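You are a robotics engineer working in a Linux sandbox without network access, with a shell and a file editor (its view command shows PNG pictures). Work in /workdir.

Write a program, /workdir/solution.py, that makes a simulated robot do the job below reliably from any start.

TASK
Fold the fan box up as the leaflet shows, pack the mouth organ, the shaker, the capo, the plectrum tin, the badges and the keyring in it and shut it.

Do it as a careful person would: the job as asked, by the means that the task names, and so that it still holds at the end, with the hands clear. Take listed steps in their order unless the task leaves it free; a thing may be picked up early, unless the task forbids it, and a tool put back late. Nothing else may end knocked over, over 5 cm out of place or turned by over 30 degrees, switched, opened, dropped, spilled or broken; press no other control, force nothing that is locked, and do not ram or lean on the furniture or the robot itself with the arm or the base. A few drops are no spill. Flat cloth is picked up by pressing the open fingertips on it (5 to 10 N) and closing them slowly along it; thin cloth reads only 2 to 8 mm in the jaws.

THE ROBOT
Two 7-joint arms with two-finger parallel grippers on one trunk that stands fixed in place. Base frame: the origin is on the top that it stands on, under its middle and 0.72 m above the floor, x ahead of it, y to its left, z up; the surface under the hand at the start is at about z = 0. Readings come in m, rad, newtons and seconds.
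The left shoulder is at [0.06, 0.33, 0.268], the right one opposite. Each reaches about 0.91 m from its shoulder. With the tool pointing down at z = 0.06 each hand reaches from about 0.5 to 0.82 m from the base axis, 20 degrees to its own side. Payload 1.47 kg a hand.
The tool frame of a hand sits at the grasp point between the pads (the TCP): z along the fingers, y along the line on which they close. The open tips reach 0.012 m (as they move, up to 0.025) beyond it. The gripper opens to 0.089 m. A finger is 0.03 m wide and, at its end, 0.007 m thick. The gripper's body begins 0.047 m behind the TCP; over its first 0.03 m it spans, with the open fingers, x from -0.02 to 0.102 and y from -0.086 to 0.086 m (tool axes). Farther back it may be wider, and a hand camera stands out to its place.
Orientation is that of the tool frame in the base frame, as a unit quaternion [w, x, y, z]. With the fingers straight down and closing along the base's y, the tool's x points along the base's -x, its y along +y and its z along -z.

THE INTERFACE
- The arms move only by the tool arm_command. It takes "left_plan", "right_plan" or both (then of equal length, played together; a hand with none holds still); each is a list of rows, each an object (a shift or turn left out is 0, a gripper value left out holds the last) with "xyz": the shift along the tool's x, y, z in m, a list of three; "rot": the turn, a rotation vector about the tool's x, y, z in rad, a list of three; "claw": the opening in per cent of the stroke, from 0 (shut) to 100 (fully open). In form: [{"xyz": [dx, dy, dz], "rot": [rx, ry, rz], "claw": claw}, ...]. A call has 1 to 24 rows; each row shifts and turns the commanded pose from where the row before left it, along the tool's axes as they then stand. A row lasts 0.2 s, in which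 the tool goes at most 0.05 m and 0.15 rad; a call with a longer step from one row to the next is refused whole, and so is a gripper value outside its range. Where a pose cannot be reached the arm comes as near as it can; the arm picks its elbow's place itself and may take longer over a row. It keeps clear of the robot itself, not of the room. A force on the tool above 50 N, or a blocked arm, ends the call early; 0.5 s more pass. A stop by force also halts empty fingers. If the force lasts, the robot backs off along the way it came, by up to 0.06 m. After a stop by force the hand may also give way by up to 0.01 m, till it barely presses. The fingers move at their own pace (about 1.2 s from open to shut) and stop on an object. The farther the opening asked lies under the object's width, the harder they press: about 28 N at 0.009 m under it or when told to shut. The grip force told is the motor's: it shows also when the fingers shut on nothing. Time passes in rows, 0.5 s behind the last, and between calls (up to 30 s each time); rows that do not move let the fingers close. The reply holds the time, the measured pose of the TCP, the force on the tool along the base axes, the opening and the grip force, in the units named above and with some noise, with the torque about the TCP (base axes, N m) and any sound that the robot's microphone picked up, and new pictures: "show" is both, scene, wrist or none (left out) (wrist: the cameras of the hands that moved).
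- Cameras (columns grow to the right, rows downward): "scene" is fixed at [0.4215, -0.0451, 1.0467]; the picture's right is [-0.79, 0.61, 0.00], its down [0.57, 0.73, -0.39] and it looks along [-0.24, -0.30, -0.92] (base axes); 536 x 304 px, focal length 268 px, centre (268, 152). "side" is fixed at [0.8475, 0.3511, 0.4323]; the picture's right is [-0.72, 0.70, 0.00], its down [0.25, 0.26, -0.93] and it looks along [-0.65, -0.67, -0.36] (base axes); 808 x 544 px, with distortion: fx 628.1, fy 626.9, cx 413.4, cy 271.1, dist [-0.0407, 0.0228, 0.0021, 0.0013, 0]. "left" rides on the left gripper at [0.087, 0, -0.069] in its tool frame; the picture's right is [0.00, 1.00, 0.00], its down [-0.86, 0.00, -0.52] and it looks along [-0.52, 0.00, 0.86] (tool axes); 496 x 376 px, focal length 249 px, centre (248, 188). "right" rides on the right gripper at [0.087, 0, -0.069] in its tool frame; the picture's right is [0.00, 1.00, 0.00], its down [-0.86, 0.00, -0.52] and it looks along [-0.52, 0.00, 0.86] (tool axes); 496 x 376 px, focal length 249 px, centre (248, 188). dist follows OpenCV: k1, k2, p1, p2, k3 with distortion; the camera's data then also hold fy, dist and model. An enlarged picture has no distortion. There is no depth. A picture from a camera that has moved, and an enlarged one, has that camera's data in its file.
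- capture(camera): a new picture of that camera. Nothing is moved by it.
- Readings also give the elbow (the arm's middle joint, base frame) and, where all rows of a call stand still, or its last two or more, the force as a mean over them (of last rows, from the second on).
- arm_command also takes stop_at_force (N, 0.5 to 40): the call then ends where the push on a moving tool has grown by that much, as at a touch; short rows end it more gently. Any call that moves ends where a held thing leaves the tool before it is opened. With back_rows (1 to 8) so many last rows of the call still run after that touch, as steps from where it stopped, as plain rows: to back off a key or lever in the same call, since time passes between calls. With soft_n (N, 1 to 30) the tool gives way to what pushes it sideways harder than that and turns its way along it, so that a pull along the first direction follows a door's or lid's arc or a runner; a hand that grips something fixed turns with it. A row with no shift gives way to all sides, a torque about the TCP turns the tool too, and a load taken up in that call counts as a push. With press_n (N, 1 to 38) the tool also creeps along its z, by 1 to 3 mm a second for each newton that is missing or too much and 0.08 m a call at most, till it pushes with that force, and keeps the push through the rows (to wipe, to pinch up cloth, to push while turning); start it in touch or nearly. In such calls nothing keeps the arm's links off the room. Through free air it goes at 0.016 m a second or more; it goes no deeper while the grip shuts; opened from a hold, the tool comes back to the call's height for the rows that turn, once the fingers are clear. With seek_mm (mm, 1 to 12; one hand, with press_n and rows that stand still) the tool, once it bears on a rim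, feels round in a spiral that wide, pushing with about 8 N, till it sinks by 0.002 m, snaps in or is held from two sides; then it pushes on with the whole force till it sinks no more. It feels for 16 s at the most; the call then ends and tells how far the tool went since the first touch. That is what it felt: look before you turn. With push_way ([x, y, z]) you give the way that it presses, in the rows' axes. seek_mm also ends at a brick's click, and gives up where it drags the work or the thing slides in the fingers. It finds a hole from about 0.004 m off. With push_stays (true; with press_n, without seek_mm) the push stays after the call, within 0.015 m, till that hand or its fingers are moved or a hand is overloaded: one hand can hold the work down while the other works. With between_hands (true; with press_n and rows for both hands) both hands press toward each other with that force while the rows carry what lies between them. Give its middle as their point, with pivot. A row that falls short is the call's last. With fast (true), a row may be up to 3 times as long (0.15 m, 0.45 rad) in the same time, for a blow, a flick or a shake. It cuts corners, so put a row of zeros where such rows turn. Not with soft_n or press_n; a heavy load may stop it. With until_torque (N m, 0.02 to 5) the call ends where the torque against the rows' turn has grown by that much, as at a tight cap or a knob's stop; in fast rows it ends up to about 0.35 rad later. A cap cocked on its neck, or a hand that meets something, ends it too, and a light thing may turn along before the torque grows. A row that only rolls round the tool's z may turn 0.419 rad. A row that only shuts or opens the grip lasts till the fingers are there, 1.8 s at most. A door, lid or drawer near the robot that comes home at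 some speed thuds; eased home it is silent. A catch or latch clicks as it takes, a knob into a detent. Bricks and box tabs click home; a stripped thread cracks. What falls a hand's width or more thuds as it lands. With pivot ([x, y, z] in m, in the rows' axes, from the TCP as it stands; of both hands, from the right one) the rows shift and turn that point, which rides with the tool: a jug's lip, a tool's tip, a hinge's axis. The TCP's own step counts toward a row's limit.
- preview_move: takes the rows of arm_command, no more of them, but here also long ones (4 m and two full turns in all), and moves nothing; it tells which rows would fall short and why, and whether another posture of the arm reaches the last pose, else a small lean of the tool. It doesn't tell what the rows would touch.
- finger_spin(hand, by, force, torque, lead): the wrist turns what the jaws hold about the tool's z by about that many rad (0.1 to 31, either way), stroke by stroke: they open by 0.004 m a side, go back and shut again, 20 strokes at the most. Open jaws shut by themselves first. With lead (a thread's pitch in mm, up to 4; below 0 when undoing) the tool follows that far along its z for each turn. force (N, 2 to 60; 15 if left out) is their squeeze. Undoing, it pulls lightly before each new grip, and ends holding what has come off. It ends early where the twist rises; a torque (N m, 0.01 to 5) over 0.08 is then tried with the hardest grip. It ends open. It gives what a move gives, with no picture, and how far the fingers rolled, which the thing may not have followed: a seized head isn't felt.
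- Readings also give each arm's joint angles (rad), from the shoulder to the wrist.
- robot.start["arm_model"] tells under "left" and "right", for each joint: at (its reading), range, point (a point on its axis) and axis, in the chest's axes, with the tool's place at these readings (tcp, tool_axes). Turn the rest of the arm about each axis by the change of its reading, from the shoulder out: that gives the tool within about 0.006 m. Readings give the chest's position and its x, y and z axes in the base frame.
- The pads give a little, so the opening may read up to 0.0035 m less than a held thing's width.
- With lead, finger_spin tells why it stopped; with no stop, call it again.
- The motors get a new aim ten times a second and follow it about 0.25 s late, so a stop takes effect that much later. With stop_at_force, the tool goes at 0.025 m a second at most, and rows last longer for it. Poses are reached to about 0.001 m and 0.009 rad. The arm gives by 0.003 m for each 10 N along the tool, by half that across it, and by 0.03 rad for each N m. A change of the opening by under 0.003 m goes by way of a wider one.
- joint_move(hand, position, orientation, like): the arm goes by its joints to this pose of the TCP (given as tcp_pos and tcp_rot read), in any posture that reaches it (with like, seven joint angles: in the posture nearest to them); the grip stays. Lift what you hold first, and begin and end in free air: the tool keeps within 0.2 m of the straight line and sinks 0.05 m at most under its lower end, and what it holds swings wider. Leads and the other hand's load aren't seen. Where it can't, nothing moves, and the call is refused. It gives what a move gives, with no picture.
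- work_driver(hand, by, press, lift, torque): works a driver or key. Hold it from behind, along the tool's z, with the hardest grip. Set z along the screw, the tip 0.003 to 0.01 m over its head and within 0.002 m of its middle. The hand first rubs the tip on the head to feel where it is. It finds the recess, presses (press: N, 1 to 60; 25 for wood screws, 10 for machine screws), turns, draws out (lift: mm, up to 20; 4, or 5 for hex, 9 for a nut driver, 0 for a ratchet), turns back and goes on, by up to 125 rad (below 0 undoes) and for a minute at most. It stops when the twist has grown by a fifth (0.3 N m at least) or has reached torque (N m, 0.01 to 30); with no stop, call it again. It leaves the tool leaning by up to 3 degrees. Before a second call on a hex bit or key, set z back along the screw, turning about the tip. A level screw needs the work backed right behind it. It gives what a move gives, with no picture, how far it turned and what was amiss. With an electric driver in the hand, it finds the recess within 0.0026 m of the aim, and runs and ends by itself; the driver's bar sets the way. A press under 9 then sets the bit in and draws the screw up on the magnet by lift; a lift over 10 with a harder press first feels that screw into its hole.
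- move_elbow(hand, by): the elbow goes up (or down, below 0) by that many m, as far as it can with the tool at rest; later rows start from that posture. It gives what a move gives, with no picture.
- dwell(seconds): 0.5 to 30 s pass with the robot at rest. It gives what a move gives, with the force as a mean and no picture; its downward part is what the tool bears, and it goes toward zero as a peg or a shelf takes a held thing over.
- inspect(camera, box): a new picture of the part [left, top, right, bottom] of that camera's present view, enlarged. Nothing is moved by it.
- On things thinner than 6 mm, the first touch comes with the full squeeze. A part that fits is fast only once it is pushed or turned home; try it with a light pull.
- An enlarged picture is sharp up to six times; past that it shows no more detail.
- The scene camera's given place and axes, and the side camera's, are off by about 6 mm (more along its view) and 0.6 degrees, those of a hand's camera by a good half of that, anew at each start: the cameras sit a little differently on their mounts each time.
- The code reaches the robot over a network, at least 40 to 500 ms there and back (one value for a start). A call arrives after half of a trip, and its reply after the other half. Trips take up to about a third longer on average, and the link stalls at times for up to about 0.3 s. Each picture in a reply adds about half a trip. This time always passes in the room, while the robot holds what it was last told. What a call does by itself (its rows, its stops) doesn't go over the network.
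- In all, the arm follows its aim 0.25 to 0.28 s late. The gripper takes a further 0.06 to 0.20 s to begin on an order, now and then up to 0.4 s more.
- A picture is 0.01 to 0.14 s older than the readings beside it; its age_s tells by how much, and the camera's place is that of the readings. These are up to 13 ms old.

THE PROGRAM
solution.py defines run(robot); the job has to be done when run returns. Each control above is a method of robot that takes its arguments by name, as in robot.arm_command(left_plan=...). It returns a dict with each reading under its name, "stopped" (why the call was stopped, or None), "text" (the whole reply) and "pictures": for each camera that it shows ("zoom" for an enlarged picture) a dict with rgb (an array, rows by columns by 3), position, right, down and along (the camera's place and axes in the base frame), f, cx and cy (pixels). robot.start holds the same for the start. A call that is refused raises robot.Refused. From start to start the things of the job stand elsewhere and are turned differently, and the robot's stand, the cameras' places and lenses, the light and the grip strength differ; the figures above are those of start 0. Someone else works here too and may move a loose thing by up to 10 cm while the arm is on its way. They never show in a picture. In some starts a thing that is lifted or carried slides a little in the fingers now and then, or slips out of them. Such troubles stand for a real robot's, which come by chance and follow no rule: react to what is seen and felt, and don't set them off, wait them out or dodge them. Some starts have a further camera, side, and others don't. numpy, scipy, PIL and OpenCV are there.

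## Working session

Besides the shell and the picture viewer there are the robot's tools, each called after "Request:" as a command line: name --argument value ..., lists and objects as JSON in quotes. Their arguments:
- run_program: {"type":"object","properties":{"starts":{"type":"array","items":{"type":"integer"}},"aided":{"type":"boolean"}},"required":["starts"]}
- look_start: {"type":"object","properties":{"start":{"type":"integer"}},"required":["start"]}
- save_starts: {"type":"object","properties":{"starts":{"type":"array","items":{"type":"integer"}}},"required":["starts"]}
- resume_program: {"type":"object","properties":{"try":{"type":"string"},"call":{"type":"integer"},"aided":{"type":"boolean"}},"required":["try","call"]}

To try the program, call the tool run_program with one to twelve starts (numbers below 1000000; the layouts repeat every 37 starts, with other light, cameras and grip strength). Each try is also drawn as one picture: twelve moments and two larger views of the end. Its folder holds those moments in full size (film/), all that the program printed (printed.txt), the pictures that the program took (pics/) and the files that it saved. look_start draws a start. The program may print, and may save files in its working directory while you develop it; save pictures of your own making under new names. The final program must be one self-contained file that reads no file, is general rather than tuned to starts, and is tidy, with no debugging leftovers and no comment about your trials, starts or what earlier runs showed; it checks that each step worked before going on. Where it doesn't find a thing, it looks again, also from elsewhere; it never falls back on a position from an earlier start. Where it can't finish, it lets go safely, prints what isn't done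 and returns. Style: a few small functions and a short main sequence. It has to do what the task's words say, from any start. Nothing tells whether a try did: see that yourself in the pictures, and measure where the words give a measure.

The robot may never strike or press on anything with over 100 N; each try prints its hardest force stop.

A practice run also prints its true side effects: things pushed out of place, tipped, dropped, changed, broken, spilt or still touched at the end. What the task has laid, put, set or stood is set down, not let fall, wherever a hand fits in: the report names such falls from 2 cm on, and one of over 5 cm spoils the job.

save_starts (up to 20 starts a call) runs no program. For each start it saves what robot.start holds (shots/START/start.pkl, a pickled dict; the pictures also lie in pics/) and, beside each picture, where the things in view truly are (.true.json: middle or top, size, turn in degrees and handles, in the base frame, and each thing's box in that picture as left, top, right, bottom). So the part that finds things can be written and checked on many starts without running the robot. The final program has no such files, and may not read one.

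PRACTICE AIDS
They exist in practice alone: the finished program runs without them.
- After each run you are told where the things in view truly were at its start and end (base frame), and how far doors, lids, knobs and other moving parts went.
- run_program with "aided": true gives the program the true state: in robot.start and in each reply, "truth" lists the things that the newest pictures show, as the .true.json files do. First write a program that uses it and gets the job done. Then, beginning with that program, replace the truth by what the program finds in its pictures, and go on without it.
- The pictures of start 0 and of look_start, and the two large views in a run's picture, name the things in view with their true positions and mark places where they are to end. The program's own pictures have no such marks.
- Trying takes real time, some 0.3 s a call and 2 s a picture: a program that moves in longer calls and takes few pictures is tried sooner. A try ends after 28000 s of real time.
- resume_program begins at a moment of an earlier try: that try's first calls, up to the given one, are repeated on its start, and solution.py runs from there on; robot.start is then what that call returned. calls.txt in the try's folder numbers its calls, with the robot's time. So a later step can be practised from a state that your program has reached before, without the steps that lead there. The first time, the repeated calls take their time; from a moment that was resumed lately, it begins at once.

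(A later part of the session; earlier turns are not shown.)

Request:
run_program --starts '[37,38,39,40,41,42,43,44,45,46]'

```text
start 37: the program ran to its end; ended at 1442 s after 787 calls; force stops 0; side effects: none; picture: runs/076_start37/film.png
truly, at the start (base frame, m): fan box middle [0.315, -0.147, 0.002], turned 61.0 degrees; mouth organ middle [0.172, -0.589, 0.019], turned -21.0 degrees; fan box inside top [0.313, -0.146, 0.003], turned 61.0 degrees; shaker middle [0.235, -0.442, 0.018], turned -20.0 degrees; capo middle [0.204, -0.515, 0.017], turned -25.0 degrees; plectrum tin middle [0.274, -0.632, 0.016], turned -26.0 degrees; badges middle [0.336, -0.485, 0.017], turned -23.0 degrees; keyring middle [0.305, -0.558, 0.018], turned -19.0 degrees; fan box right front ear middle [0.477, -0.097, 0.002], turned to -0.0 degrees (shut 90.0, open 0.0); fan box right side middle [0.374, -0.04, 0.002], turned to 0.0 degrees (shut 90.0, open 0.0); lead tester power switch middle [0.025, -0.928, 0.122], turned to -0.0 degrees (shut 0.0, open 50.0); fan box front wall middle [0.417, -0.204, 0.002], turned to -0.0 degrees (shut 90.0, open 0.0); fan box wall top middle [0.443, -0.218, 0.002], turned to -0.0 degrees (shut 90.0, open 0.0); fan box right back ear middle [0.272, 0.017, 0.002], turned to 0.0 degrees (shut 90.0, open 0.0); fan box inner wall middle [0.468, -0.231, 0.002], turned to 0.0 degrees (shut 90.0, open 0.0); fan box back wall middle [0.212, -0.09, 0.002], turned to -0.0 degrees (shut 90.0, open 0.0)
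truly, at the end (base frame, m): fan box middle [0.36, 0.0, 0.002], turned 12.0 degrees; mouth organ middle [0.297, 0.016, 0.014], turned 102.0 degrees; fan box inside top [0.359, 0.002, 0.003], turned 12.0 degrees; shaker middle [0.365, -0.04, 0.013], turned 102.0 degrees; capo middle [0.342, 0.042, 0.012], turned 102.0 degrees; plectrum tin middle [0.42, -0.026, 0.011], turned 102.0 degrees; badges middle [0.405, 0.047, 0.012], turned 78.0 degrees; keyring middle [0.316, -0.066, 0.013], turned 102.0 degrees; fan box wall top middle [0.378, -0.087, 0.053], turned to 81.0 degrees (shut 90.0, open 0.0); fan box lid middle [0.358, 0.007, 0.053], turned to 92.4 degrees (shut 90.0, open 0.0); fan box lid flap middle [0.376, -0.078, 0.031], turned to 87.3 degrees (shut 90.0, open 0.0); fan box inner wall middle [0.377, -0.083, 0.029], turned to 98.1 degrees (shut 90.0, open 0.0); fan box front wall middle [0.378, -0.09, 0.027], turned to 89.5 degrees (shut 90.0, open 0.0); fan box left front ear middle [0.312, -0.1, 0.027], turned to 89.6 degrees (shut 90.0, open 0.0); fan box left lid wing middle [0.272, -0.014, 0.033], turned to 100.3 degrees (shut 90.0, open 0.0); fan box back wall middle [0.341, 0.091, 0.027], turned to 87.6 degrees (shut 90.0, open 0.0)
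truly, parts that move: fan box right front ear turns from 90 (shut) to 0 (open) degrees: -0 at the start, -78.8 to 163 on the way, 89.6 at the end; fan box right side turns from 90 (shut) to 0 (open) degrees: 0 at the start, 0 to 161.6 on the way, 90 at the end; lead tester power switch turns from 0 (shut) to 50 (open) degrees: -0 at the start, -0 to -0 on the way, -0 at the end; fan box front wall turns from 90 (shut) to 0 (open) degrees: -0 at the start, -0.1 to 90.6 on the way, 89.5 at the end; fan box wall top turns from 90 (shut) to 0 (open) degrees: -0 at the start, -0 to 97.9 on the way, 81 at the end; fan box right back ear turns from 90 (shut) to 0 (open) degrees: 0 at the start, -78.8 to 164.4 on the way, 89.5 at the end; fan box inner wall turns from 90 (shut) to 0 (open) degrees: 0 at the start, 0 to 110.5 on the way, 98.1 at the end; fan box back wall turns from 90 (shut) to 0 (open) degrees: -0 at the start, -0.4 to 90.5 on the way, 87.6 at the end
t1442 n787 END real 1601

start 38: the program ran to its end; ended at 1245 s after 715 calls; force stops 0; side effects: none; picture: runs/076_start38/film.png
truly, at the start (base frame, m): fan box middle [0.26, 0.195, 0.002], turned 38.0 degrees; mouth organ middle [0.286, -0.175, 0.019], turned -155.0 degrees; fan box inside top [0.259, 0.197, 0.003], turned 38.0 degrees; shaker middle [0.348, -0.323, 0.018], turned -154.0 degrees; capo middle [0.317, -0.249, 0.017], turned -159.0 degrees; plectrum tin middle [0.185, -0.218, 0.016], turned -160.0 degrees; badges middle [0.247, -0.365, 0.017], turned -157.0 degrees; keyring middle [0.216, -0.292, 0.018], turned -153.0 degrees; fan box inner wall middle [0.368, 0.058, 0.002], turned to 0.0 degrees (shut 90.0, open 0.0); fan box wall top middle [0.35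, 0.081, 0.002], turned to -0.0 degrees (shut 90.0, open 0.0); fan box right front ear middle [0.428, 0.179, 0.002], turned to -0.0 degrees (shut 90.0, open 0.0); fan box front wall middle [0.332, 0.103, 0.002], turned to -0.0 degrees (shut 90.0, open 0.0); gift board middle [0.276, -0.266, 0.004], turned -157.0 degrees; fan box left front ear middle [0.237, 0.027, 0.002], turned to -0.0 degrees (shut 90.0, open 0.0); fan box right side middle [0.355, 0.271, 0.002], turned to 0.0 degrees (shut 90.0, open 0.0)
truly, at the end (base frame, m): fan box middle [0.357, -0.012, 0.002], turned -2.0 degrees; mouth organ middle [0.298, 0.015, 0.014], turned -91.0 degrees; fan box inside top [0.357, -0.01, 0.003], turned -2.0 degrees; shaker middle [0.356, -0.051, 0.013], turned -91.0 degrees; capo middle [0.35, 0.031, 0.012], turned 89.0 degrees; plectrum tin middle [0.408, -0.053, 0.011], turned 88.0 degrees; badges middle [0.411, 0.023, 0.012], turned 22.0 degrees; keyring middle [0.299, -0.065, 0.013], turned -91.0 degrees; fan box wall top middle [0.355, -0.1, 0.053], turned to 81.0 degrees (shut 90.0, open 0.0); fan box lid middle [0.357, -0.005, 0.05], turned to 94.0 degrees (shut 90.0, open 0.0); fan box inner wall middle [0.355, -0.097, 0.029], turned to 98.1 degrees (shut 90.0, open 0.0); fan box lid flap middle [0.355, -0.092, 0.026], turned to 85.8 degrees (shut 90.0, open 0.0); fan box front wall middle [0.355, -0.104, 0.027], turned to 89.5 degrees (shut 90.0, open 0.0); fan box right front ear middle [0.422, -0.102, 0.027], turned to 89.6 degrees (shut 90.0, open 0.0); fan box right lid wing middle [0.446, -0.01, 0.03], turned to 100.5 degrees (shut 90.0, open 0.0); fan box back wall middle [0.36, 0.081, 0.027], turned to 87.7 degrees (shut 90.0, open 0.0)
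truly, parts that move: fan box inner wall turns from 90 (shut) to 0 (open) degrees: 0 at the start, 0 to 109.9 on the way, 98.1 at the end; fan box wall top turns from 90 (shut) to 0 (open) degrees: -0 at the start, -0 to 97.7 on the way, 81 at the end; fan box right front ear turns from 90 (shut) to 0 (open) degrees: -0 at the start, -78.8 to 160.8 on the way, 89.6 at the end; fan box front wall turns from 90 (shut) to 0 (open) degrees: -0 at the start, -0.1 to 90.6 on the way, 89.5 at the end; fan box left front ear turns from 90 (shut) to 0 (open) degrees: -0 at the start, -78.9 to 160.3 on the way, 89.6 at the end; fan box right side turns from 90 (shut) to 0 (open) degrees: 0 at the start, 0 to 161.4 on the way, 90.1 at the end; fan box right back ear turns from 90 (shut) to 0 (open) degrees: 0 at the start, -78.8 to 166.2 on the way, 89.5 at the end; fan box right lid wing turns from 90 (shut) to 0 (open) degrees: 0 at the start, 0 to 172 on the way, 100.5 at the end
t1244 n715 END real 1365

start 39: the program ran to its end; ended at 1303 s after 761 calls; force stops 0; side effects: none; picture: runs/076_start39/film.png
truly, at the start (base frame, m): fan box middle [0.267, 0.189, 0.002], turned 11.0 degrees; mouth organ middle [0.315, -0.187, 0.019], turned 178.0 degrees; fan box inside top [0.266, 0.19, 0.003], turned 11.0 degrees; shaker middle [0.304, -0.346, 0.018], turned 179.0 degrees; capo middle [0.31, -0.267, 0.017], turned 174.0 degrees; plectrum tin middle [0.205, -0.179, 0.016], turned 173.0 degrees; badges middle [0.194, -0.339, 0.017], turned 176.0 degrees; keyring middle [0.2, -0.259, 0.018], turned -180.0 degrees; fan box right front ear middle [0.408, 0.096, 0.002], turned to -0.0 degrees (shut 90.0, open 0.0); fan box inner wall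 middle [0.299, 0.017, 0.002], turned to 0.0 degrees (shut 90.0, open 0.0); fan box wall top middle [0.293, 0.045, 0.002], turned to -0.0 degrees (shut 90.0, open 0.0); fan box front wall middle [0.288, 0.073, 0.002], turned to -0.0 degrees (shut 90.0, open 0.0); fan box right side middle [0.387, 0.211, 0.002], turned to 0.0 degrees (shut 90.0, open 0.0); fan box left front ear middle [0.168, 0.051, 0.002], turned to -0.0 degrees (shut 90.0, open 0.0); gift board middle [0.265, -0.264, 0.004], turned 176.0 degrees; fan box right back ear middle [0.365, 0.326, 0.002], turned to 0.0 degrees (shut 90.0, open 0.0)
truly, at the end (base frame, m): fan box middle [0.352, -0.009, 0.002], turned 21.0 degrees; mouth organ middle [0.284, -0.003, 0.014], turned 111.0 degrees; fan box inside top [0.352, -0.007, 0.003], turned 21.0 degrees; shaker middle [0.366, -0.041, 0.013], turned -66.0 degrees; capo middle [0.329, 0.033, 0.012], turned 111.0 degrees; plectrum tin middle [0.413, -0.025, 0.011], turned 112.0 degrees; badges middle [0.383, 0.041, 0.012], turned -64.0 degrees; keyring middle [0.32, -0.079, 0.013], turned -68.0 degrees; fan box wall top middle [0.384, -0.091, 0.053], turned to 81.9 degrees (shut 90.0, open 0.0); fan box lid middle [0.35, -0.002, 0.052], turned to 92.5 degrees (shut 90.0, open 0.0); fan box lid flap middle [0.381, -0.083, 0.031], turned to 87.2 degrees (shut 90.0, open 0.0); fan box inner wall middle [0.383, -0.088, 0.028], turned to 97.3 degrees (shut 90.0, open 0.0); fan box left front ear middle [0.322, -0.115, 0.027], turned to 89.6 degrees (shut 90.0, open 0.0); fan box front wall middle [0.386, -0.094, 0.027], turned to 89.5 degrees (shut 90.0, open 0.0); fan box left lid wing middle [0.268, -0.037, 0.033], turned to 100.1 degrees (shut 90.0,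 open 0.0); fan box left side middle [0.262, -0.044, 0.027], turned to 89.6 degrees (shut 90.0, open 0.0)
truly, parts that move: fan box right front ear turns from 90 (shut) to 0 (open) degrees: -0 at the start, -78.8 to 162.3 on the way, 89.6 at the end; fan box inner wall turns from 90 (shut) to 0 (open) degrees: 0 at the start, -0.1 to 107.7 on the way, 97.3 at the end; fan box wall top turns from 90 (shut) to 0 (open) degrees: -0 at the start, -0 to 98.1 on the way, 81.9 at the end; fan box front wall turns from 90 (shut) to 0 (open) degrees: -0 at the start, -0 to 90.6 on the way, 89.5 at the end; fan box right side turns from 90 (shut) to 0 (open) degrees: 0 at the start, 0 to 161.3 on the way, 89.9 at the end; fan box left front ear turns from 90 (shut) to 0 (open) degrees: -0 at the start, -78.9 to 154.8 on the way, 89.6 at the end; fan box right back ear turns from 90 (shut) to 0 (open) degrees: 0 at the start, -78.8 to 164.8 on the way, 89.5 at the end; fan box right lid wing turns from 90 (shut) to 0 (open) degrees: 0 at the start, 0 to 172 on the way, 99.7 at the end
t1302 n761 END real 1436

start 40: the program ran to its end; ended at 1259 s after 759 calls; force stops 0; side effects: none; picture: runs/076_start40/film.png
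truly, at the start (base frame, m): fan box middle [0.213, 0.114, 0.002], turned 8.0 degrees; mouth organ middle [0.344, -0.306, 0.019], turned 74.0 degrees; fan box inside top [0.212, 0.115, 0.003], turned 8.0 degrees; shaker middle [0.192, -0.257, 0.018], turned 75.0 degrees; capo middle [0.268, -0.282, 0.017], turned 70.0 degrees; plectrum tin middle [0.378, -0.201, 0.016], turned 69.0 degrees; badges middle [0.226, -0.152, 0.017], turned 72.0 degrees; keyring middle [0.302, -0.177, 0.018], turned 76.0 degrees; fan box right front ear middle [0.349, 0.013, 0.002], turned to -0.0 degrees (shut 90.0, open 0.0); fan box inner wall middle [0.235, -0.059, 0.002], turned to -0.0 degrees (shut 90.0, open 0.0); fan box wall top middle [0.232, -0.031, 0.002], turned to -0.0 degrees (shut 90.0, open 0.0); fan box front wall middle [0.228, -0.002, 0.002], turned to -0.0 degrees (shut 90.0, open 0.0); fan box right side middle [0.334, 0.13, 0.002], turned to 0.0 degrees (shut 90.0, open 0.0); gift board middle [0.282, -0.239, 0.004], turned 72.0 degrees; fan box left front ear middle [0.107, -0.019, 0.002], turned to -0.0 degrees (shut 90.0, open 0.0)
truly, at the end (base frame, m): fan box middle [0.361, 0.038, 0.002], turned -10.0 degrees; mouth organ middle [0.306, 0.076, 0.014], turned 80.0 degrees; fan box inside top [0.361, 0.04, 0.003], turned -10.0 degrees; shaker middle [0.354, 0.001, 0.013], turned 81.0 degrees; capo middle [0.362, 0.081, 0.012], turned 80.0 degrees; plectrum tin middle [0.404, -0.008, 0.011], turned 81.0 degrees; badges middle [0.417, 0.067, 0.012], turned 107.0 degrees; keyring middle [0.296, -0.005, 0.013], turned 80.0 degrees; fan box wall top middle [0.346, -0.049, 0.053], turned to 80.9 degrees (shut 90.0, open 0.0); fan box lid middle [0.362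, 0.045, 0.051], turned to 93.7 degrees (shut 90.0, open 0.0); fan box inner wall middle [0.347, -0.045, 0.029], turned to 98.2 degrees (shut 90.0, open 0.0); fan box lid flap middle [0.347, -0.041, 0.027], turned to 86.1 degrees (shut 90.0, open 0.0); fan box front wall middle [0.345, -0.052, 0.027], turned to 89.5 degrees (shut 90.0, open 0.0); fan box right front ear middle [0.412, -0.06, 0.027], turned to 89.6 degrees (shut 90.0, open 0.0); fan box right lid wing middle [0.449, 0.028, 0.031], turned to 100.4 degrees (shut 90.0, open 0.0); fan box back wall middle [0.376, 0.13, 0.027], turned to 87.7 degrees (shut 90.0, open 0.0)
truly, parts that move: fan box right front ear turns from 90 (shut) to 0 (open) degrees: -0 at the start, -78.7 to 160.5 on the way, 89.6 at the end; fan box inner wall turns from 90 (shut) to 0 (open) degrees: -0 at the start, -0 to 110.6 on the way, 98.2 at the end; fan box wall top turns from 90 (shut) to 0 (open) degrees: -0 at the start, -0 to 98.2 on the way, 80.9 at the end; fan box front wall turns from 90 (shut) to 0 (open) degrees: -0 at the start, -0.1 to 90.5 on the way, 89.5 at the end; fan box right side turns from 90 (shut) to 0 (open) degrees: 0 at the start, 0 to 161.1 on the way, 89.9 at the end; fan box left front ear turns from 90 (shut) to 0 (open) degrees: -0 at the start, -78.9 to 156.8 on the way, 89.6 at the end; fan box right lid wing turns from 90 (shut) to 0 (open) degrees: 0 at the start, 0 to 172 on the way, 100.4 at the end; fan box lid flap turns from 90 (shut) to 0 (open) degrees: 0 at the start, 0 to 101.4 on the way, 86.1 at the end
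t1259 n759 END real 1348

start 41: the program ran to its end; ended at 1789 s after 875 calls; force stops 0; side effects: none; picture: runs/076_start41/film.png
truly, at the start (base frame, m): fan box middle [0.215, 0.153, 0.002], turned -154.0 degrees; mouth organ middle [0.14, 0.469, 0.019], turned 42.0 degrees; fan box inside top [0.216, 0.151, 0.003], turned -154.0 degrees; shaker middle [0.038, 0.592, 0.018], turned 43.0 degrees; capo middle [0.089, 0.531, 0.017], turned 38.0 degrees; plectrum tin middle [0.225, 0.54, 0.016], turned 37.0 degrees; badges middle [0.122, 0.663, 0.017], turned 40.0 degrees; keyring middle [0.173, 0.601, 0.018], turned 44.0 degrees; box leaflet middle [0.56, 0.038, 0.133], turned -81.0 degrees; fan box left back ear middle [0.376, 0.102, 0.002], turned to 0.0 degrees (shut 90.0, open 0.0); gift board middle [0.123, 0.56, 0.004], turned 40.0 degrees; fan box left lid wing middle [0.419, -0.006, 0.002], turned to 0.0 degrees (shut 90.0, open 0.0); fan box back wall middle [0.267, 0.048, 0.002], turned to -0.0 degrees (shut 90.0, open 0.0); fan box left side middle [0.325, 0.207, 0.002], turned to 0.0 degrees (shut 90.0, open 0.0); fan box lid middle [0.317, -0.053, 0.002], turned to 0.0 degrees (shut 90.0, open 0.0); fan box lid flap middle [0.364, -0.149, 0.002], turned to 0.0 degrees (shut 90.0, open 0.0)
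truly, at the end (base frame, m): fan box middle [0.298, 0.003, 0.002], turned 165.0 degrees; mouth organ middle [0.346, -0.043, 0.014], turned 74.0 degrees; fan box inside top [0.298, 0.001, 0.003], turned 165.0 degrees; capo middle [0.295, -0.043, 0.012], turned 75.0 degrees; plectrum tin middle [0.263, 0.058, 0.011], turned -105.0 degrees; badges middle [0.239, -0.02, 0.012], turned -155.0 degrees; keyring middle [0.369, 0.039, 0.013], turned -105.0 degrees; fan box wall top middle [0.322, 0.088, 0.053], turned to 82.4 degrees (shut 90.0, open 0.0); fan box lid middle [0.296, -0.004, 0.051], turned to 93.6 degrees (shut 90.0, open 0.0); fan box inner wall middle [0.321, 0.084, 0.028], turned to 96.7 degrees (shut 90.0, open 0.0); fan box lid flap middle [0.319, 0.08, 0.027], turned to 86.2 degrees (shut 90.0, open 0.0); fan box front wall middle [0.323, 0.091, 0.027], turned to 89.5 degrees (shut 90.0, open 0.0); fan box right lid wing middle [0.212, 0.022, 0.031], turned to 100.7 degrees (shut 90.0, open 0.0); fan box left back ear middle [0.341, -0.101, 0.027], turned to 89.7 degrees (shut 90.0, open 0.0); fan box back wall middle [0.274, -0.087, 0.027], turned to 87.7 degrees (shut 90.0, open 0.0); fan box right side middle [0.205, 0.028, 0.027], turned to 89.9 degrees (shut 90.0, open 0.0)
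truly, parts that move: fan box left back ear turns from 90 (shut) to 0 (open) degrees: 0 at the start, -78.8 to 165.1 on the way, 89.7 at the end; fan box left lid wing turns from 90 (shut) to 0 (open) degrees: 0 at the start, 0 to 172 on the way, 101.2 at the end; fan box back wall turns from 90 (shut) to 0 (open) degrees: -0 at the start, -0.3 to 90.5 on the way, 87.7 at the end; fan box left side turns from 90 (shut) to 0 (open) degrees: 0 at the start, 0 to 161.4 on the way, 89.5 at the end; fan box lid turns from 90 (shut) to 0 (open) degrees: 0 at the start, -0.2 to 93.6 on the way, 93.6 at the end; fan box lid flap turns from 90 (shut) to 0 (open) degrees: 0 at the start, 0 to 104 on the way, 86.2 at the end; fan box right back ear turns from 90 (shut) to 0 (open) degrees: 0 at the start, -78.9 to 164.1 on the way, 89.5 at the end; fan box left front ear turns from 90 (shut) to 0 (open) degrees: -0 at the start, -78.8 to 158 on the way, 89.6 at the end
t1788 n875 END real 1861

start 42: the program ran to its end; ended at 1384 s after 707 calls; force stops 0; side effects: none; picture: runs/076_start42/film.png
truly, at the start (base frame, m): fan box middle [0.303, 0.154, 0.002], turned 46.0 degrees; mouth organ middle [0.35, -0.128, 0.019], turned 179.0 degrees; fan box inside top [0.301, 0.155, 0.003], turned 46.0 degrees; shaker middle [0.342, -0.288, 0.018], turned -180.0 degrees; capo middle [0.346, -0.208, 0.017], turned 175.0 degrees; plectrum tin middle [0.24, -0.123, 0.016], turned 174.0 degrees; badges middle [0.232, -0.282, 0.017], turned 177.0 degrees; keyring middle [0.236, -0.203, 0.018], turned -179.0 degrees; fan box inner wall middle [0.428, 0.033, 0.002], turned to 0.0 degrees (shut 90.0, open 0.0); fan box wall top middle [0.408, 0.053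, 0.002], turned to -0.0 degrees (shut 90.0, open 0.0); fan box front wall middle [0.387, 0.073, 0.002], turned to -0.0 degrees (shut 90.0, open 0.0); fan box right front ear middle [0.472, 0.16, 0.002], turned to -0.0 degrees (shut 90.0, open 0.0); fan box left front ear middle [0.303, -0.015, 0.002], turned to -0.0 degrees (shut 90.0, open 0.0); fan box right side middle [0.387, 0.242, 0.002], turned to 0.0 degrees (shut 90.0, open 0.0); gift board middle [0.301, -0.206, 0.004], turned 177.0 degrees; fan box left side middle [0.218, 0.066, 0.002], turned to 0.0 degrees (shut 90.0, open 0.0)
truly, at the end (base frame, m): fan box middle [0.4, 0.036, 0.002], turned 13.0 degrees; mouth organ middle [0.337, 0.048, 0.014], turned 105.0 degrees; fan box inside top [0.399, 0.038, 0.003], turned 13.0 degrees; shaker middle [0.407, -0.005, 0.013], turned -76.0 degrees; capo middle [0.382, 0.075, 0.012], turned -77.0 degrees; plectrum tin middle [0.459, 0.008, 0.011], turned -77.0 degrees; badges middle [0.441, 0.082, 0.012], turned -34.0 degrees; keyring middle [0.356, -0.031, 0.013], turned 103.0 degrees; fan box wall top middle [0.42, -0.05, 0.053], turned to 80.8 degrees (shut 90.0, open 0.0); fan box lid middle [0.398, 0.043, 0.051], turned to 93.5 degrees (shut 90.0, open 0.0); fan box inner wall middle [0.419, -0.046, 0.029], turned to 98.3 degrees (shut 90.0, open 0.0); fan box lid flap middle [0.418, -0.042, 0.028], turned to 86.3 degrees (shut 90.0, open 0.0); fan box front wall middle [0.421, -0.053, 0.027], turned to 89.5 degrees (shut 90.0, open 0.0); fan box left front ear middle [0.355, -0.065, 0.027], turned to 89.6 degrees (shut 90.0, open 0.0); fan box left lid wing middle [0.313, 0.02, 0.031], turned to 100.9 degrees (shut 90.0, open 0.0); fan box back wall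 middle [0.378, 0.126, 0.027], turned to 87.7 degrees (shut 90.0, open 0.0)
truly, parts that move: fan box inner wall turns from 90 (shut) to 0 (open) degrees: 0 at the start, 0 to 109.6 on the way, 98.3 at the end; fan box wall top turns from 90 (shut) to 0 (open) degrees: -0 at the start, -0 to 98.2 on the way, 80.8 at the end; fan box front wall turns from 90 (shut) to 0 (open) degrees: -0 at the start, -0.1 to 90.6 on the way, 89.5 at the end; fan box right front ear turns from 90 (shut) to 0 (open) degrees: -0 at the start, -78.9 to 158.5 on the way, 89.6 at the end; fan box left front ear turns from 90 (shut) to 0 (open) degrees: -0 at the start, -78.8 to 163.1 on the way, 89.6 at the end; fan box right side turns from 90 (shut) to 0 (open) degrees: 0 at the start, 0 to 161.3 on the way, 89.9 at the end; fan box left side turns from 90 (shut) to 0 (open) degrees: 0 at the start, 0 to 161.6 on the way, 89.7 at the end; fan box right lid wing turns from 90 (shut) to 0 (open) degrees: 0 at the start, 0 to 172 on the way, 101 at the end
t1384 n707 END real 1399

start 43: the program ran to its end; ended at 1508 s after 762 calls; force stops 0; side effects: none; picture: runs/076_start43/film.png
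truly, at the start (base frame, m): fan box middle [0.312, 0.184, 0.002], turned 51.0 degrees; mouth organ middle [0.229, -0.286, 0.019], turned -41.0 degrees; fan box inside top [0.311, 0.185, 0.003], turned 51.0 degrees; shaker middle [0.339, -0.169, 0.018], turned -40.0 degrees; capo middle [0.284, -0.228, 0.017], turned -45.0 degrees; plectrum tin middle [0.31, -0.361, 0.016], turned -46.0 degrees; badges middle [0.419, -0.244, 0.017], turned -43.0 degrees; keyring middle [0.364, -0.303, 0.018], turned -39.0 degrees; fan box inner wall middle [0.447, 0.073, 0.002], turned to 0.0 degrees (shut 90.0, open 0.0); fan box wall top middle [0.425, 0.091, 0.002], turned to -0.0 degrees (shut 90.0, open 0.0); fan box left front ear middle [0.325, 0.015, 0.002], turned to -0.0 degrees (shut 90.0, open 0.0); fan box front wall middle [0.403, 0.109, 0.002], turned to -0.0 degrees (shut 90.0, open 0.0); fan box right front ear middle [0.48, 0.203, 0.002], turned to -0.0 degrees (shut 90.0, open 0.0); gift board middle [0.317, -0.258, 0.004], turned -43.0 degrees; fan box left side middle [0.234, 0.09, 0.002], turned to 0.0 degrees (shut 90.0, open 0.0); fan box right side middle [0.39, 0.278, 0.002], turned to 0.0 degrees (shut 90.0, open 0.0)
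truly, at the end (base frame, m): fan box middle [0.415, 0.034, 0.002], turned 29.0 degrees; mouth organ middle [0.351, 0.027, 0.014], turned -61.0 degrees; fan box inside top [0.414, 0.035, 0.003], turned 29.0 degrees; shaker middle [0.433, -0.001, 0.013], turned -60.0 degrees; capo middle [0.391, 0.065, 0.012], turned -60.0 degrees; plectrum tin middle [0.48, 0.023, 0.011], turned -60.0 degrees; badges middle [0.444, 0.089, 0.012], turned -17.0 degrees; keyring middle [0.392, -0.043, 0.013], turned -61.0 degrees; fan box wall top middle [0.459, -0.043, 0.053], turned to 81.4 degrees (shut 90.0, open 0.0); fan box lid middle [0.412, 0.04, 0.05], turned to 93.7 degrees (shut 90.0, open 0.0); fan box left front ear middle [0.4, -0.076, 0.027], turned to 89.6 degrees (shut 90.0, open 0.0); fan box inner wall middle [0.457, -0.04, 0.028], turned to 97.7 degrees (shut 90.0, open 0.0); fan box lid flap middle [0.455, -0.036, 0.027], turned to 86.1 degrees (shut 90.0, open 0.0); fan box front wall middle [0.46, -0.046, 0.027], turned to 89.5 degrees (shut 90.0, open 0.0); fan box left lid wing middle [0.336, -0.006, 0.031], turned to 100.7 degrees (shut 90.0, open 0.0); fan box left side middle [0.331, -0.014, 0.027], turned to 89.5 degrees (shut 90.0, open 0.0)
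truly, parts that move: fan box inner wall turns from 90 (shut) to 0 (open) degrees: 0 at the start, 0 to 109.9 on the way, 97.7 at the end; fan box wall top turns from 90 (shut) to 0 (open) degrees: -0 at the start, -0 to 98.4 on the way, 81.4 at the end; fan box left front ear turns from 90 (shut) to 0 (open) degrees: -0 at the start, -78.8 to 161.9 on the way, 89.6 at the end; fan box front wall turns from 90 (shut) to 0 (open) degrees: -0 at the start, -0.1 to 90.6 on the way, 89.5 at the end; fan box right front ear turns from 90 (shut) to 0 (open) degrees: -0 at the start, -78.9 to 161 on the way, 89.6 at the end; fan box left side turns from 90 (shut) to 0 (open) degrees: 0 at the start, -0.1 to 161.6 on the way, 89.5 at the end; fan box right side turns from 90 (shut) to 0 (open) degrees: 0 at the start, 0 to 161.6 on the way, 89.8 at the end; fan box right back ear turns from 90 (shut) to 0 (open) degrees: 0 at the start, -78.8 to 166.1 on the way, 89.5 at the end
t1508 n762 END real 1604

start 44: the program ran to its end; ended at 1424 s after 738 calls; force stops 0; side effects: none; picture: runs/076_start44/film.png
truly, at the start (base frame, m): fan box middle [0.294, 0.227, 0.002], turned 34.0 degrees; mouth organ middle [0.414, -0.222, 0.019], turned 73.0 degrees; fan box inside top [0.293, 0.228, 0.003], turned 34.0 degrees; shaker middle [0.263, -0.171, 0.018], turned 74.0 degrees; capo middle [0.338, -0.197, 0.017], turned 69.0 degrees; plectrum tin middle [0.45, -0.118, 0.016], turned 68.0 degrees; badges middle [0.298, -0.067, 0.017], turned 71.0 degrees; keyring middle [0.374, -0.092, 0.018], turned 75.0 degrees; fan box right front ear middle [0.461, 0.197, 0.002], turned to -0.0 degrees (shut 90.0, open 0.0); fan box wall top middle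 [0.375, 0.106, 0.002], turned to -0.0 degrees (shut 90.0, open 0.0); fan box front wall middle [0.359, 0.13, 0.002], turned to -0.0 degrees (shut 90.0, open 0.0); fan box inner wall middle [0.391, 0.082, 0.002], turned to 0.0 degrees (shut 90.0, open 0.0); fan box right side middle [0.395, 0.295, 0.002], turned to 0.0 degrees (shut 90.0, open 0.0); gift board middle [0.353, -0.154, 0.004], turned 71.0 degrees; fan box left front ear middle [0.258, 0.061, 0.002], turned to -0.0 degrees (shut 90.0, open 0.0); fan box left side middle [0.193, 0.159, 0.002], turned to 0.0 degrees (shut 90.0, open 0.0)
truly, at the end (base frame, m): fan box middle [0.336, 0.117, 0.002], turned 22.0 degrees; mouth organ middle [0.271, 0.122, 0.014], turned 112.0 degrees; fan box inside top [0.335, 0.119, 0.003], turned 22.0 degrees; shaker middle [0.35, 0.08, 0.013], turned 113.0 degrees; capo middle [0.312, 0.155, 0.012], turned 112.0 degrees; plectrum tin middle [0.399, 0.097, 0.011], turned 112.0 degrees; badges middle [0.368, 0.17, 0.012], turned 139.0 degrees; keyring middle [0.303, 0.046, 0.013], turned 112.0 degrees; fan box wall top middle [0.369, 0.035, 0.053], turned to 81.5 degrees (shut 90.0, open 0.0); fan box lid middle [0.333, 0.124, 0.05], turned to 93.7 degrees (shut 90.0, open 0.0); fan box inner wall middle [0.368, 0.039, 0.028], turned to 97.6 degrees (shut 90.0, open 0.0); fan box left front ear middle [0.306, 0.01, 0.027], turned to 89.6 degrees (shut 90.0, open 0.0); fan box lid flap middle [0.366, 0.043, 0.027], turned to 86.1 degrees (shut 90.0, open 0.0); fan box front wall middle [0.37, 0.032, 0.027], turned to 89.5 degrees (shut 90.0, open 0.0); fan box left lid wing middle [0.252, 0.088, 0.031], turned to 100.7 degrees (shut 90.0, open 0.0); fan box left side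 middle [0.246, 0.081, 0.027], turned to 89.6 degrees (shut 90.0, open 0.0)
truly, parts that move: fan box right front ear turns from 90 (shut) to 0 (open) degrees: -0 at the start, -78.9 to 162.8 on the way, 89.6 at the end; fan box wall top turns from 90 (shut) to 0 (open) degrees: -0 at the start, -0 to 97.7 on the way, 81.5 at the end; fan box front wall turns from 90 (shut) to 0 (open) degrees: -0 at the start, -1 to 90.6 on the way, 89.5 at the end; fan box inner wall turns from 90 (shut) to 0 (open) degrees: 0 at the start, -1.3 to 110.4 on the way, 97.6 at the end; fan box right side turns from 90 (shut) to 0 (open) degrees: 0 at the start, 0 to 161.5 on the way, 90.3 at the end; fan box left front ear turns from 90 (shut) to 0 (open) degrees: -0 at the start, -78.9 to 162.8 on the way, 89.6 at the end; fan box left side turns from 90 (shut) to 0 (open) degrees: 0 at the start, 0 to 161.4 on the way, 89.6 at the end; fan box right lid wing turns from 90 (shut) to 0 (open) degrees: 0 at the start, 0 to 172 on the way, 101 at the end
t1423 n738 END real 1593

start 45: the program ran to its end; ended at 1628 s after 753 calls; force stops 0; side effects: none; picture: runs/076_start45/film.png
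truly, at the start (base frame, m): fan box middle [0.159, 0.137, 0.002], turned -7.0 degrees; mouth organ middle [0.244, -0.353, 0.019], turned 18.0 degrees; fan box inside top [0.159, 0.139, 0.003], turned -7.0 degrees; shaker middle [0.199, -0.2, 0.018], turned 19.0 degrees; capo middle [0.222, -0.277, 0.017], turned 14.0 degrees; plectrum tin middle [0.35, -0.323, 0.016], turned 13.0 degrees; badges middle [0.305, -0.169, 0.017], turned 16.0 degrees; keyring middle [0.327, -0.246, 0.018], turned 20.0 degrees; fan box right front ear middle [0.266, 0.006, 0.002], turned to -0.0 degrees (shut 90.0, open 0.0); fan box right side middle [0.28, 0.122, 0.002], turned to 0.0 degrees (shut 90.0, open 0.0); gift board middle [0.265, -0.264, 0.004], turned 16.0 degrees; fan box right back ear middle [0.294, 0.238, 0.002], turned to 0.0 degrees (shut 90.0, open 0.0); fan box front wall middle [0.145, 0.021, 0.002], turned to -0.0 degrees (shut 90.0, open 0.0); fan box wall top middle [0.141, -0.008, 0.002], turned to -0.0 degrees (shut 90.0, open 0.0); fan box inner wall middle [0.138, -0.036, 0.002], turned to 0.0 degrees (shut 90.0, open 0.0)
truly, at the end (base frame, m): fan box middle [0.36, -0.009, 0.002], turned 2.0 degrees; mouth organ middle [0.302, 0.015, 0.014], turned -88.0 degrees; fan box inside top [0.36, -0.007, 0.003], turned 2.0 degrees; shaker middle [0.361, -0.048, 0.013], turned 92.0 degrees; capo middle [0.352, 0.035, 0.012], turned -88.0 degrees; plectrum tin middle [0.415, -0.049, 0.011], turned 92.0 degrees; badges middle [0.408, 0.028, 0.012], turned 18.0 degrees; keyring middle [0.305, -0.064, 0.013], turned 92.0 degrees; fan box wall top middle [0.363, -0.097, 0.053], turned to 80.9 degrees (shut 90.0, open 0.0); fan box lid middle [0.36, -0.002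, 0.051], turned to 93.6 degrees (shut 90.0, open 0.0); fan box inner wall middle [0.363, -0.094, 0.029], turned to 98.2 degrees (shut 90.0, open 0.0); fan box lid flap middle [0.363, -0.089, 0.028], turned to 86.2 degrees (shut 90.0, open 0.0); fan box front wall middle [0.363, -0.101, 0.027], turned to 89.5 degrees (shut 90.0, open 0.0); fan box right front ear middle [0.43, -0.095, 0.027], turned to 89.6 degrees (shut 90.0, open 0.0); fan box right lid wing middle [0.448, -0.002, 0.031], turned to 101.8 degrees (shut 90.0, open 0.0); fan box back wall middle [0.358, 0.084, 0.027], turned to 87.7 degrees (shut 90.0, open 0.0)
truly, parts that move: fan box right front ear turns from 90 (shut) to 0 (open) degrees: -0 at the start, -78.9 to 161.8 on the way, 89.6 at the end; fan box right side turns from 90 (shut) to 0 (open) degrees: 0 at the start, 0 to 161.2 on the way, 90.4 at the end; fan box right back ear turns from 90 (shut) to 0 (open) degrees: 0 at the start, -78.9 to 164.6 on the way, 89.5 at the end; fan box front wall turns from 90 (shut) to 0 (open) degrees: -0 at the start, -0 to 90.5 on the way, 89.5 at the end; fan box wall top turns from 90 (shut) to 0 (open) degrees: -0 at the start, -0.3 to 97.7 on the way, 80.9 at the end; fan box inner wall turns from 90 (shut) to 0 (open) degrees: 0 at the start, -1.5 to 109.9 on the way, 98.2 at the end; fan box lid flap turns from 90 (shut) to 0 (open) degrees: 0 at the start, 0 to 105.4 on the way, 86.2 at the end; fan box right lid wing turns from 90 (shut) to 0 (open) degrees: 0 at the start, 0 to 172 on the way, 101.8 at the end
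t1627 n753 END real 1662

start 46: the program ran to its end; ended at 1460 s after 744 calls; force stops 0; side effects: none; picture: runs/076_start46/film.png
truly, at the start (base frame, m): fan box middle [0.231, -0.08, 0.002], turned 22.0 degrees; mouth organ middle [0.274, -0.486, 0.019], turned 167.0 degrees; fan box inside top [0.23, -0.078, 0.003], turned 22.0 degrees; shaker middle [0.232, -0.64, 0.018], turned 168.0 degrees; capo middle [0.253, -0.563, 0.017], turned 163.0 degrees; plectrum tin middle [0.168, -0.457, 0.016], turned 162.0 degrees; badges middle [0.126, -0.612, 0.017], turned 165.0 degrees; keyring middle [0.147, -0.534, 0.018], turned 169.0 degrees; lead tester power switch middle [-0.075, -0.828, 0.122], turned to -0.0 degrees (shut 0.0, open 50.0); fan box right side middle [0.345, -0.035, 0.002], turned to 0.0 degrees (shut 90.0, open 0.0); fan box right front ear middle [0.388, -0.144, 0.002], turned to -0.0 degrees (shut 90.0, open 0.0); lead tester test button middle [-0.13, -0.9, 0.113], slid to -0.0 (shut 0.0, open 0.002); fan box right back ear middle [0.301, 0.074, 0.002], turned to 0.0 degrees (shut 90.0, open 0.0); gift board middle [0.209, -0.551, 0.004], turned 165.0 degrees; fan box front wall middle [0.274, -0.189, 0.002], turned to -0.0 degrees (shut 90.0, open 0.0); fan box wall top middle [0.285, -0.216, 0.002], turned to -0.0 degrees (shut 90.0, open 0.0)
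truly, at the end (base frame, m): fan box middle [0.335, -0.006, 0.002], turned -1.0 degrees; mouth organ middle [0.277, 0.02, 0.014], turned -91.0 degrees; fan box inside top [0.335, -0.005, 0.003], turned -1.0 degrees; shaker middle [0.335, -0.043, 0.013], turned -90.0 degrees; capo middle [0.328, 0.035, 0.012], turned -91.0 degrees; plectrum tin middle [0.387, -0.049, 0.011], turned 89.0 degrees; badges middle [0.388, 0.029, 0.012], turned -12.0 degrees; keyring middle [0.278, -0.062, 0.013], turned -91.0 degrees; fan box wall top middle [0.334, -0.095, 0.053], turned to 80.9 degrees (shut 90.0, open 0.0); fan box lid middle [0.335, 0.001, 0.05], turned to 93.7 degrees (shut 90.0, open 0.0); fan box inner wall middle [0.334, -0.091, 0.029], turned to 98.2 degrees (shut 90.0, open 0.0); fan box lid flap middle [0.334, -0.087, 0.027], turned to 86.1 degrees (shut 90.0, open 0.0); fan box front wall middle [0.334, -0.098, 0.027], turned to 89.5 degrees (shut 90.0, open 0.0); fan box right front ear middle [0.401, -0.096, 0.027], turned to 89.6 degrees (shut 90.0, open 0.0); fan box right lid wing middle [0.423, -0.004, 0.031], turned to 101.0 degrees (shut 90.0, open 0.0); fan box back wall middle [0.336, 0.086, 0.027], turned to 87.7 degrees (shut 90.0, open 0.0)
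truly, parts that move: lead tester power switch turns from 0 (shut) to 50 (open) degrees: -0 at the start, -0 to -0 on the way, -0 at the end; fan box right side turns from 90 (shut) to 0 (open) degrees: 0 at the start, 0 to 161.2 on the way, 90 at the end; fan box right front ear turns from 90 (shut) to 0 (open) degrees: -0 at the start, -78.9 to 161 on the way, 89.6 at the end; lead tester test button slides from 0 (shut) to 2 (open) mm: -0 at the start, -0 to -0 on the way, -0 at the end; fan box right back ear turns from 90 (shut) to 0 (open) degrees: 0 at the start, -78.8 to 166.2 on the way, 89.5 at the end; fan box front wall turns from 90 (shut) to 0 (open) degrees: -0 at the start, -1.1 to 90.6 on the way, 89.5 at the end; fan box wall top turns from 90 (shut) to 0 (open) degrees: -0 at the start, -0 to 97.8 on the way, 80.9 at the end; fan box inner wall turns from 90 (shut) to 0 (open) degrees: 0 at the start, -1.6 to 110.3 on the way, 98.2 at the end
t1459 n744 END real 1611
```

```bash
cd /workdir; mkdir -p keep/076 && cp dev/*.py keep/076/; grep TROUBLE runs/076_start*/log.txt | cut -c6-200; grep -B7 "STAGE \['lid" runs/076_start41/log.txt | cut -c1-100; cat f.sh; for f in /tmp/e29a.txt /tmp/e29b.txt; do ./f.sh $f; done; ls /tmp/seq10?.txt
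```

```text
076_start37/log.txt:t1106 n613 TROUBLE the right hand was stopped (stopped in row 24 (right hand): the held thing left the tool; the commanded pose is now the measured one)
076_start37/log.txt:t1176 n650 TROUBLE the right hand was stopped (stopped in row 12 (right hand): the held thing left the tool; the commanded pose is now the measured one)
076_start39/log.txt:t1150 n683 TROUBLE the right hand was stopped (stopped in row 4 (right hand): the held thing left the tool; the commanded pose is now the measured one)
076_start43/log.txt:t1307 n667 TROUBLE the fingers missed the badges
t1676 n825     item keyring 0.71 (0.3316, 0.0762, 75.0)  
t1676 n825     item badges 0.91 (0.2010, 0.0192, 0.0)  
t1676 n825     item plectrum tin 0.89 (0.2267, 0.0960, 75.0)  
t1676 n825     item capo 0.75 (0.2586, -0.0042, 75.0)  
t1676 n825     item mouth organ 0.87 (0.3093, -0.0045, 75.0)  
t1676 n825     item shaker 0.90 (0.2720, 0.0743, 78.0)  
t1676 n825 STAGE ['mouth organ', 'shaker', 'capo', 'plectrum tin', 'badges', 'keyring'] real 1775
t1676 n825 STAGE ['lid'] real 1775
#!/bin/bash
cat "$@" | sed -E 's/right /r/g; s/left /l/g; s/front ear/fe/g; s/back ear/be/g; s/SLIDE \((0\.[0-9]{2})0, (-?0\.[0-9]{2})0,/SL (\1 \2/g; s/0\.0([0-9][0-9]) \|/\1/g; s/mouth |plectrum | wall//g' | tr -d '\n' | sed -E 's/start/\nstart/g; s/  +/ /g'

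start 101 (0.271, 0.250, 145) | lside 15 (-0.008) SL (0.32 0.20 125) 4s | rside 27 rfe 32 lfe 15 lbe 48 (-0.056) SL (0.34 0.12 145) 1s | rbe 35 front 28 inner 32 rside 59 (-0.002) SL (0.32 0.16 135) 1s | lside 34 tabs 26 lbe 35 rbe 27 (-0.001) SL (0.30 0.08 165) 40s | lwing 26 (0.004) SL (0.28 0.08 175) 9s | rwing 23 flap 27 (0.004) SL (0.28 -0.08 195) 6s | back 30 (0.001) SL (0.28 0.00 145) 5s | organ 21 shaker 48 capo 42 tin 56 badges 33 (0.004) SL (0.28 0.00 165) 8s | keyring 30 lid 0.019 slides 8 time 80
start 103 (0.271, 0.250, 145) | lside 15 (-0.008) SL (0.34 0.16 135) 3s | rside 19 rfe 36 lfe 21 lbe 53 (0.010) SL (0.34 0.08 135) 0s | rbe 36 front 44 inner 61 rside 83 lside 27 tabs 47 lbe 40 rbe 21 lwing 17 (0.006) SL (0.44 0.12 145) 40s | rwing 23 flap 46 (-0.002) SL (0.34 0.00 165) 5s | back 19 organ 15 shaker 72 capo 48 tin 61 badges 33 keyring 36 lid 0.019 slides 4 time 58
start 102 (0.271, 0.250, 145) | lside 15 (-0.008) SL (0.30 0.20 135) 2s | rside 18 rfe 31 lfe 16 lbe 52 (-0.029) SL (0.34 0.12 145) 1s | rbe 35 front 34 inner 32 rside 59 lside 24 tabs 14 rbe 36 lbe 35 lwing 22 (-0.008) SL (0.34 0.04 175) 13s | rwing 25 flap 32 back 16 organ 29 shaker 37 capo 36 tin 57 badges 13 keyring 34 lid 0.019 slides 3 time 21
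start 104 (0.271, 0.250, 145) | lside 15 (-0.008) SL (0.26 -0.08 145) 9s | rside 19 rfe 45 (0.002) SL (0.24 -0.04 155) 1s | lfe 26 (0.000) SL (0.30 0.08 155) 1s | lbe 39 (-0.019) SL (0.34 0.04 165) 1s | rbe 20 front 21 inner 33 rside 82 (0.000) SL (0.30 0.00 165) 1s | lside 31 tabs 33 lbe 38 rbe 23 lwing 13 (-0.002) SL (0.36 0.00 175) 6s | rwing 20 flap 26 back 22 (0.002) SL (0.34 0.04 175) 18s | organ 22 shaker 16 capo 11 tin 27 (-0.016) SL (0.30 0.04 95) 32s | badges 22 (-0.026) SL (0.34 0.12 25) 39s | keyring 23 lid 0.016 slides 9 time 116/tmp/seq101.txt
/tmp/seq102.txt
/tmp/seq103.txt
/tmp/seq104.txt
```

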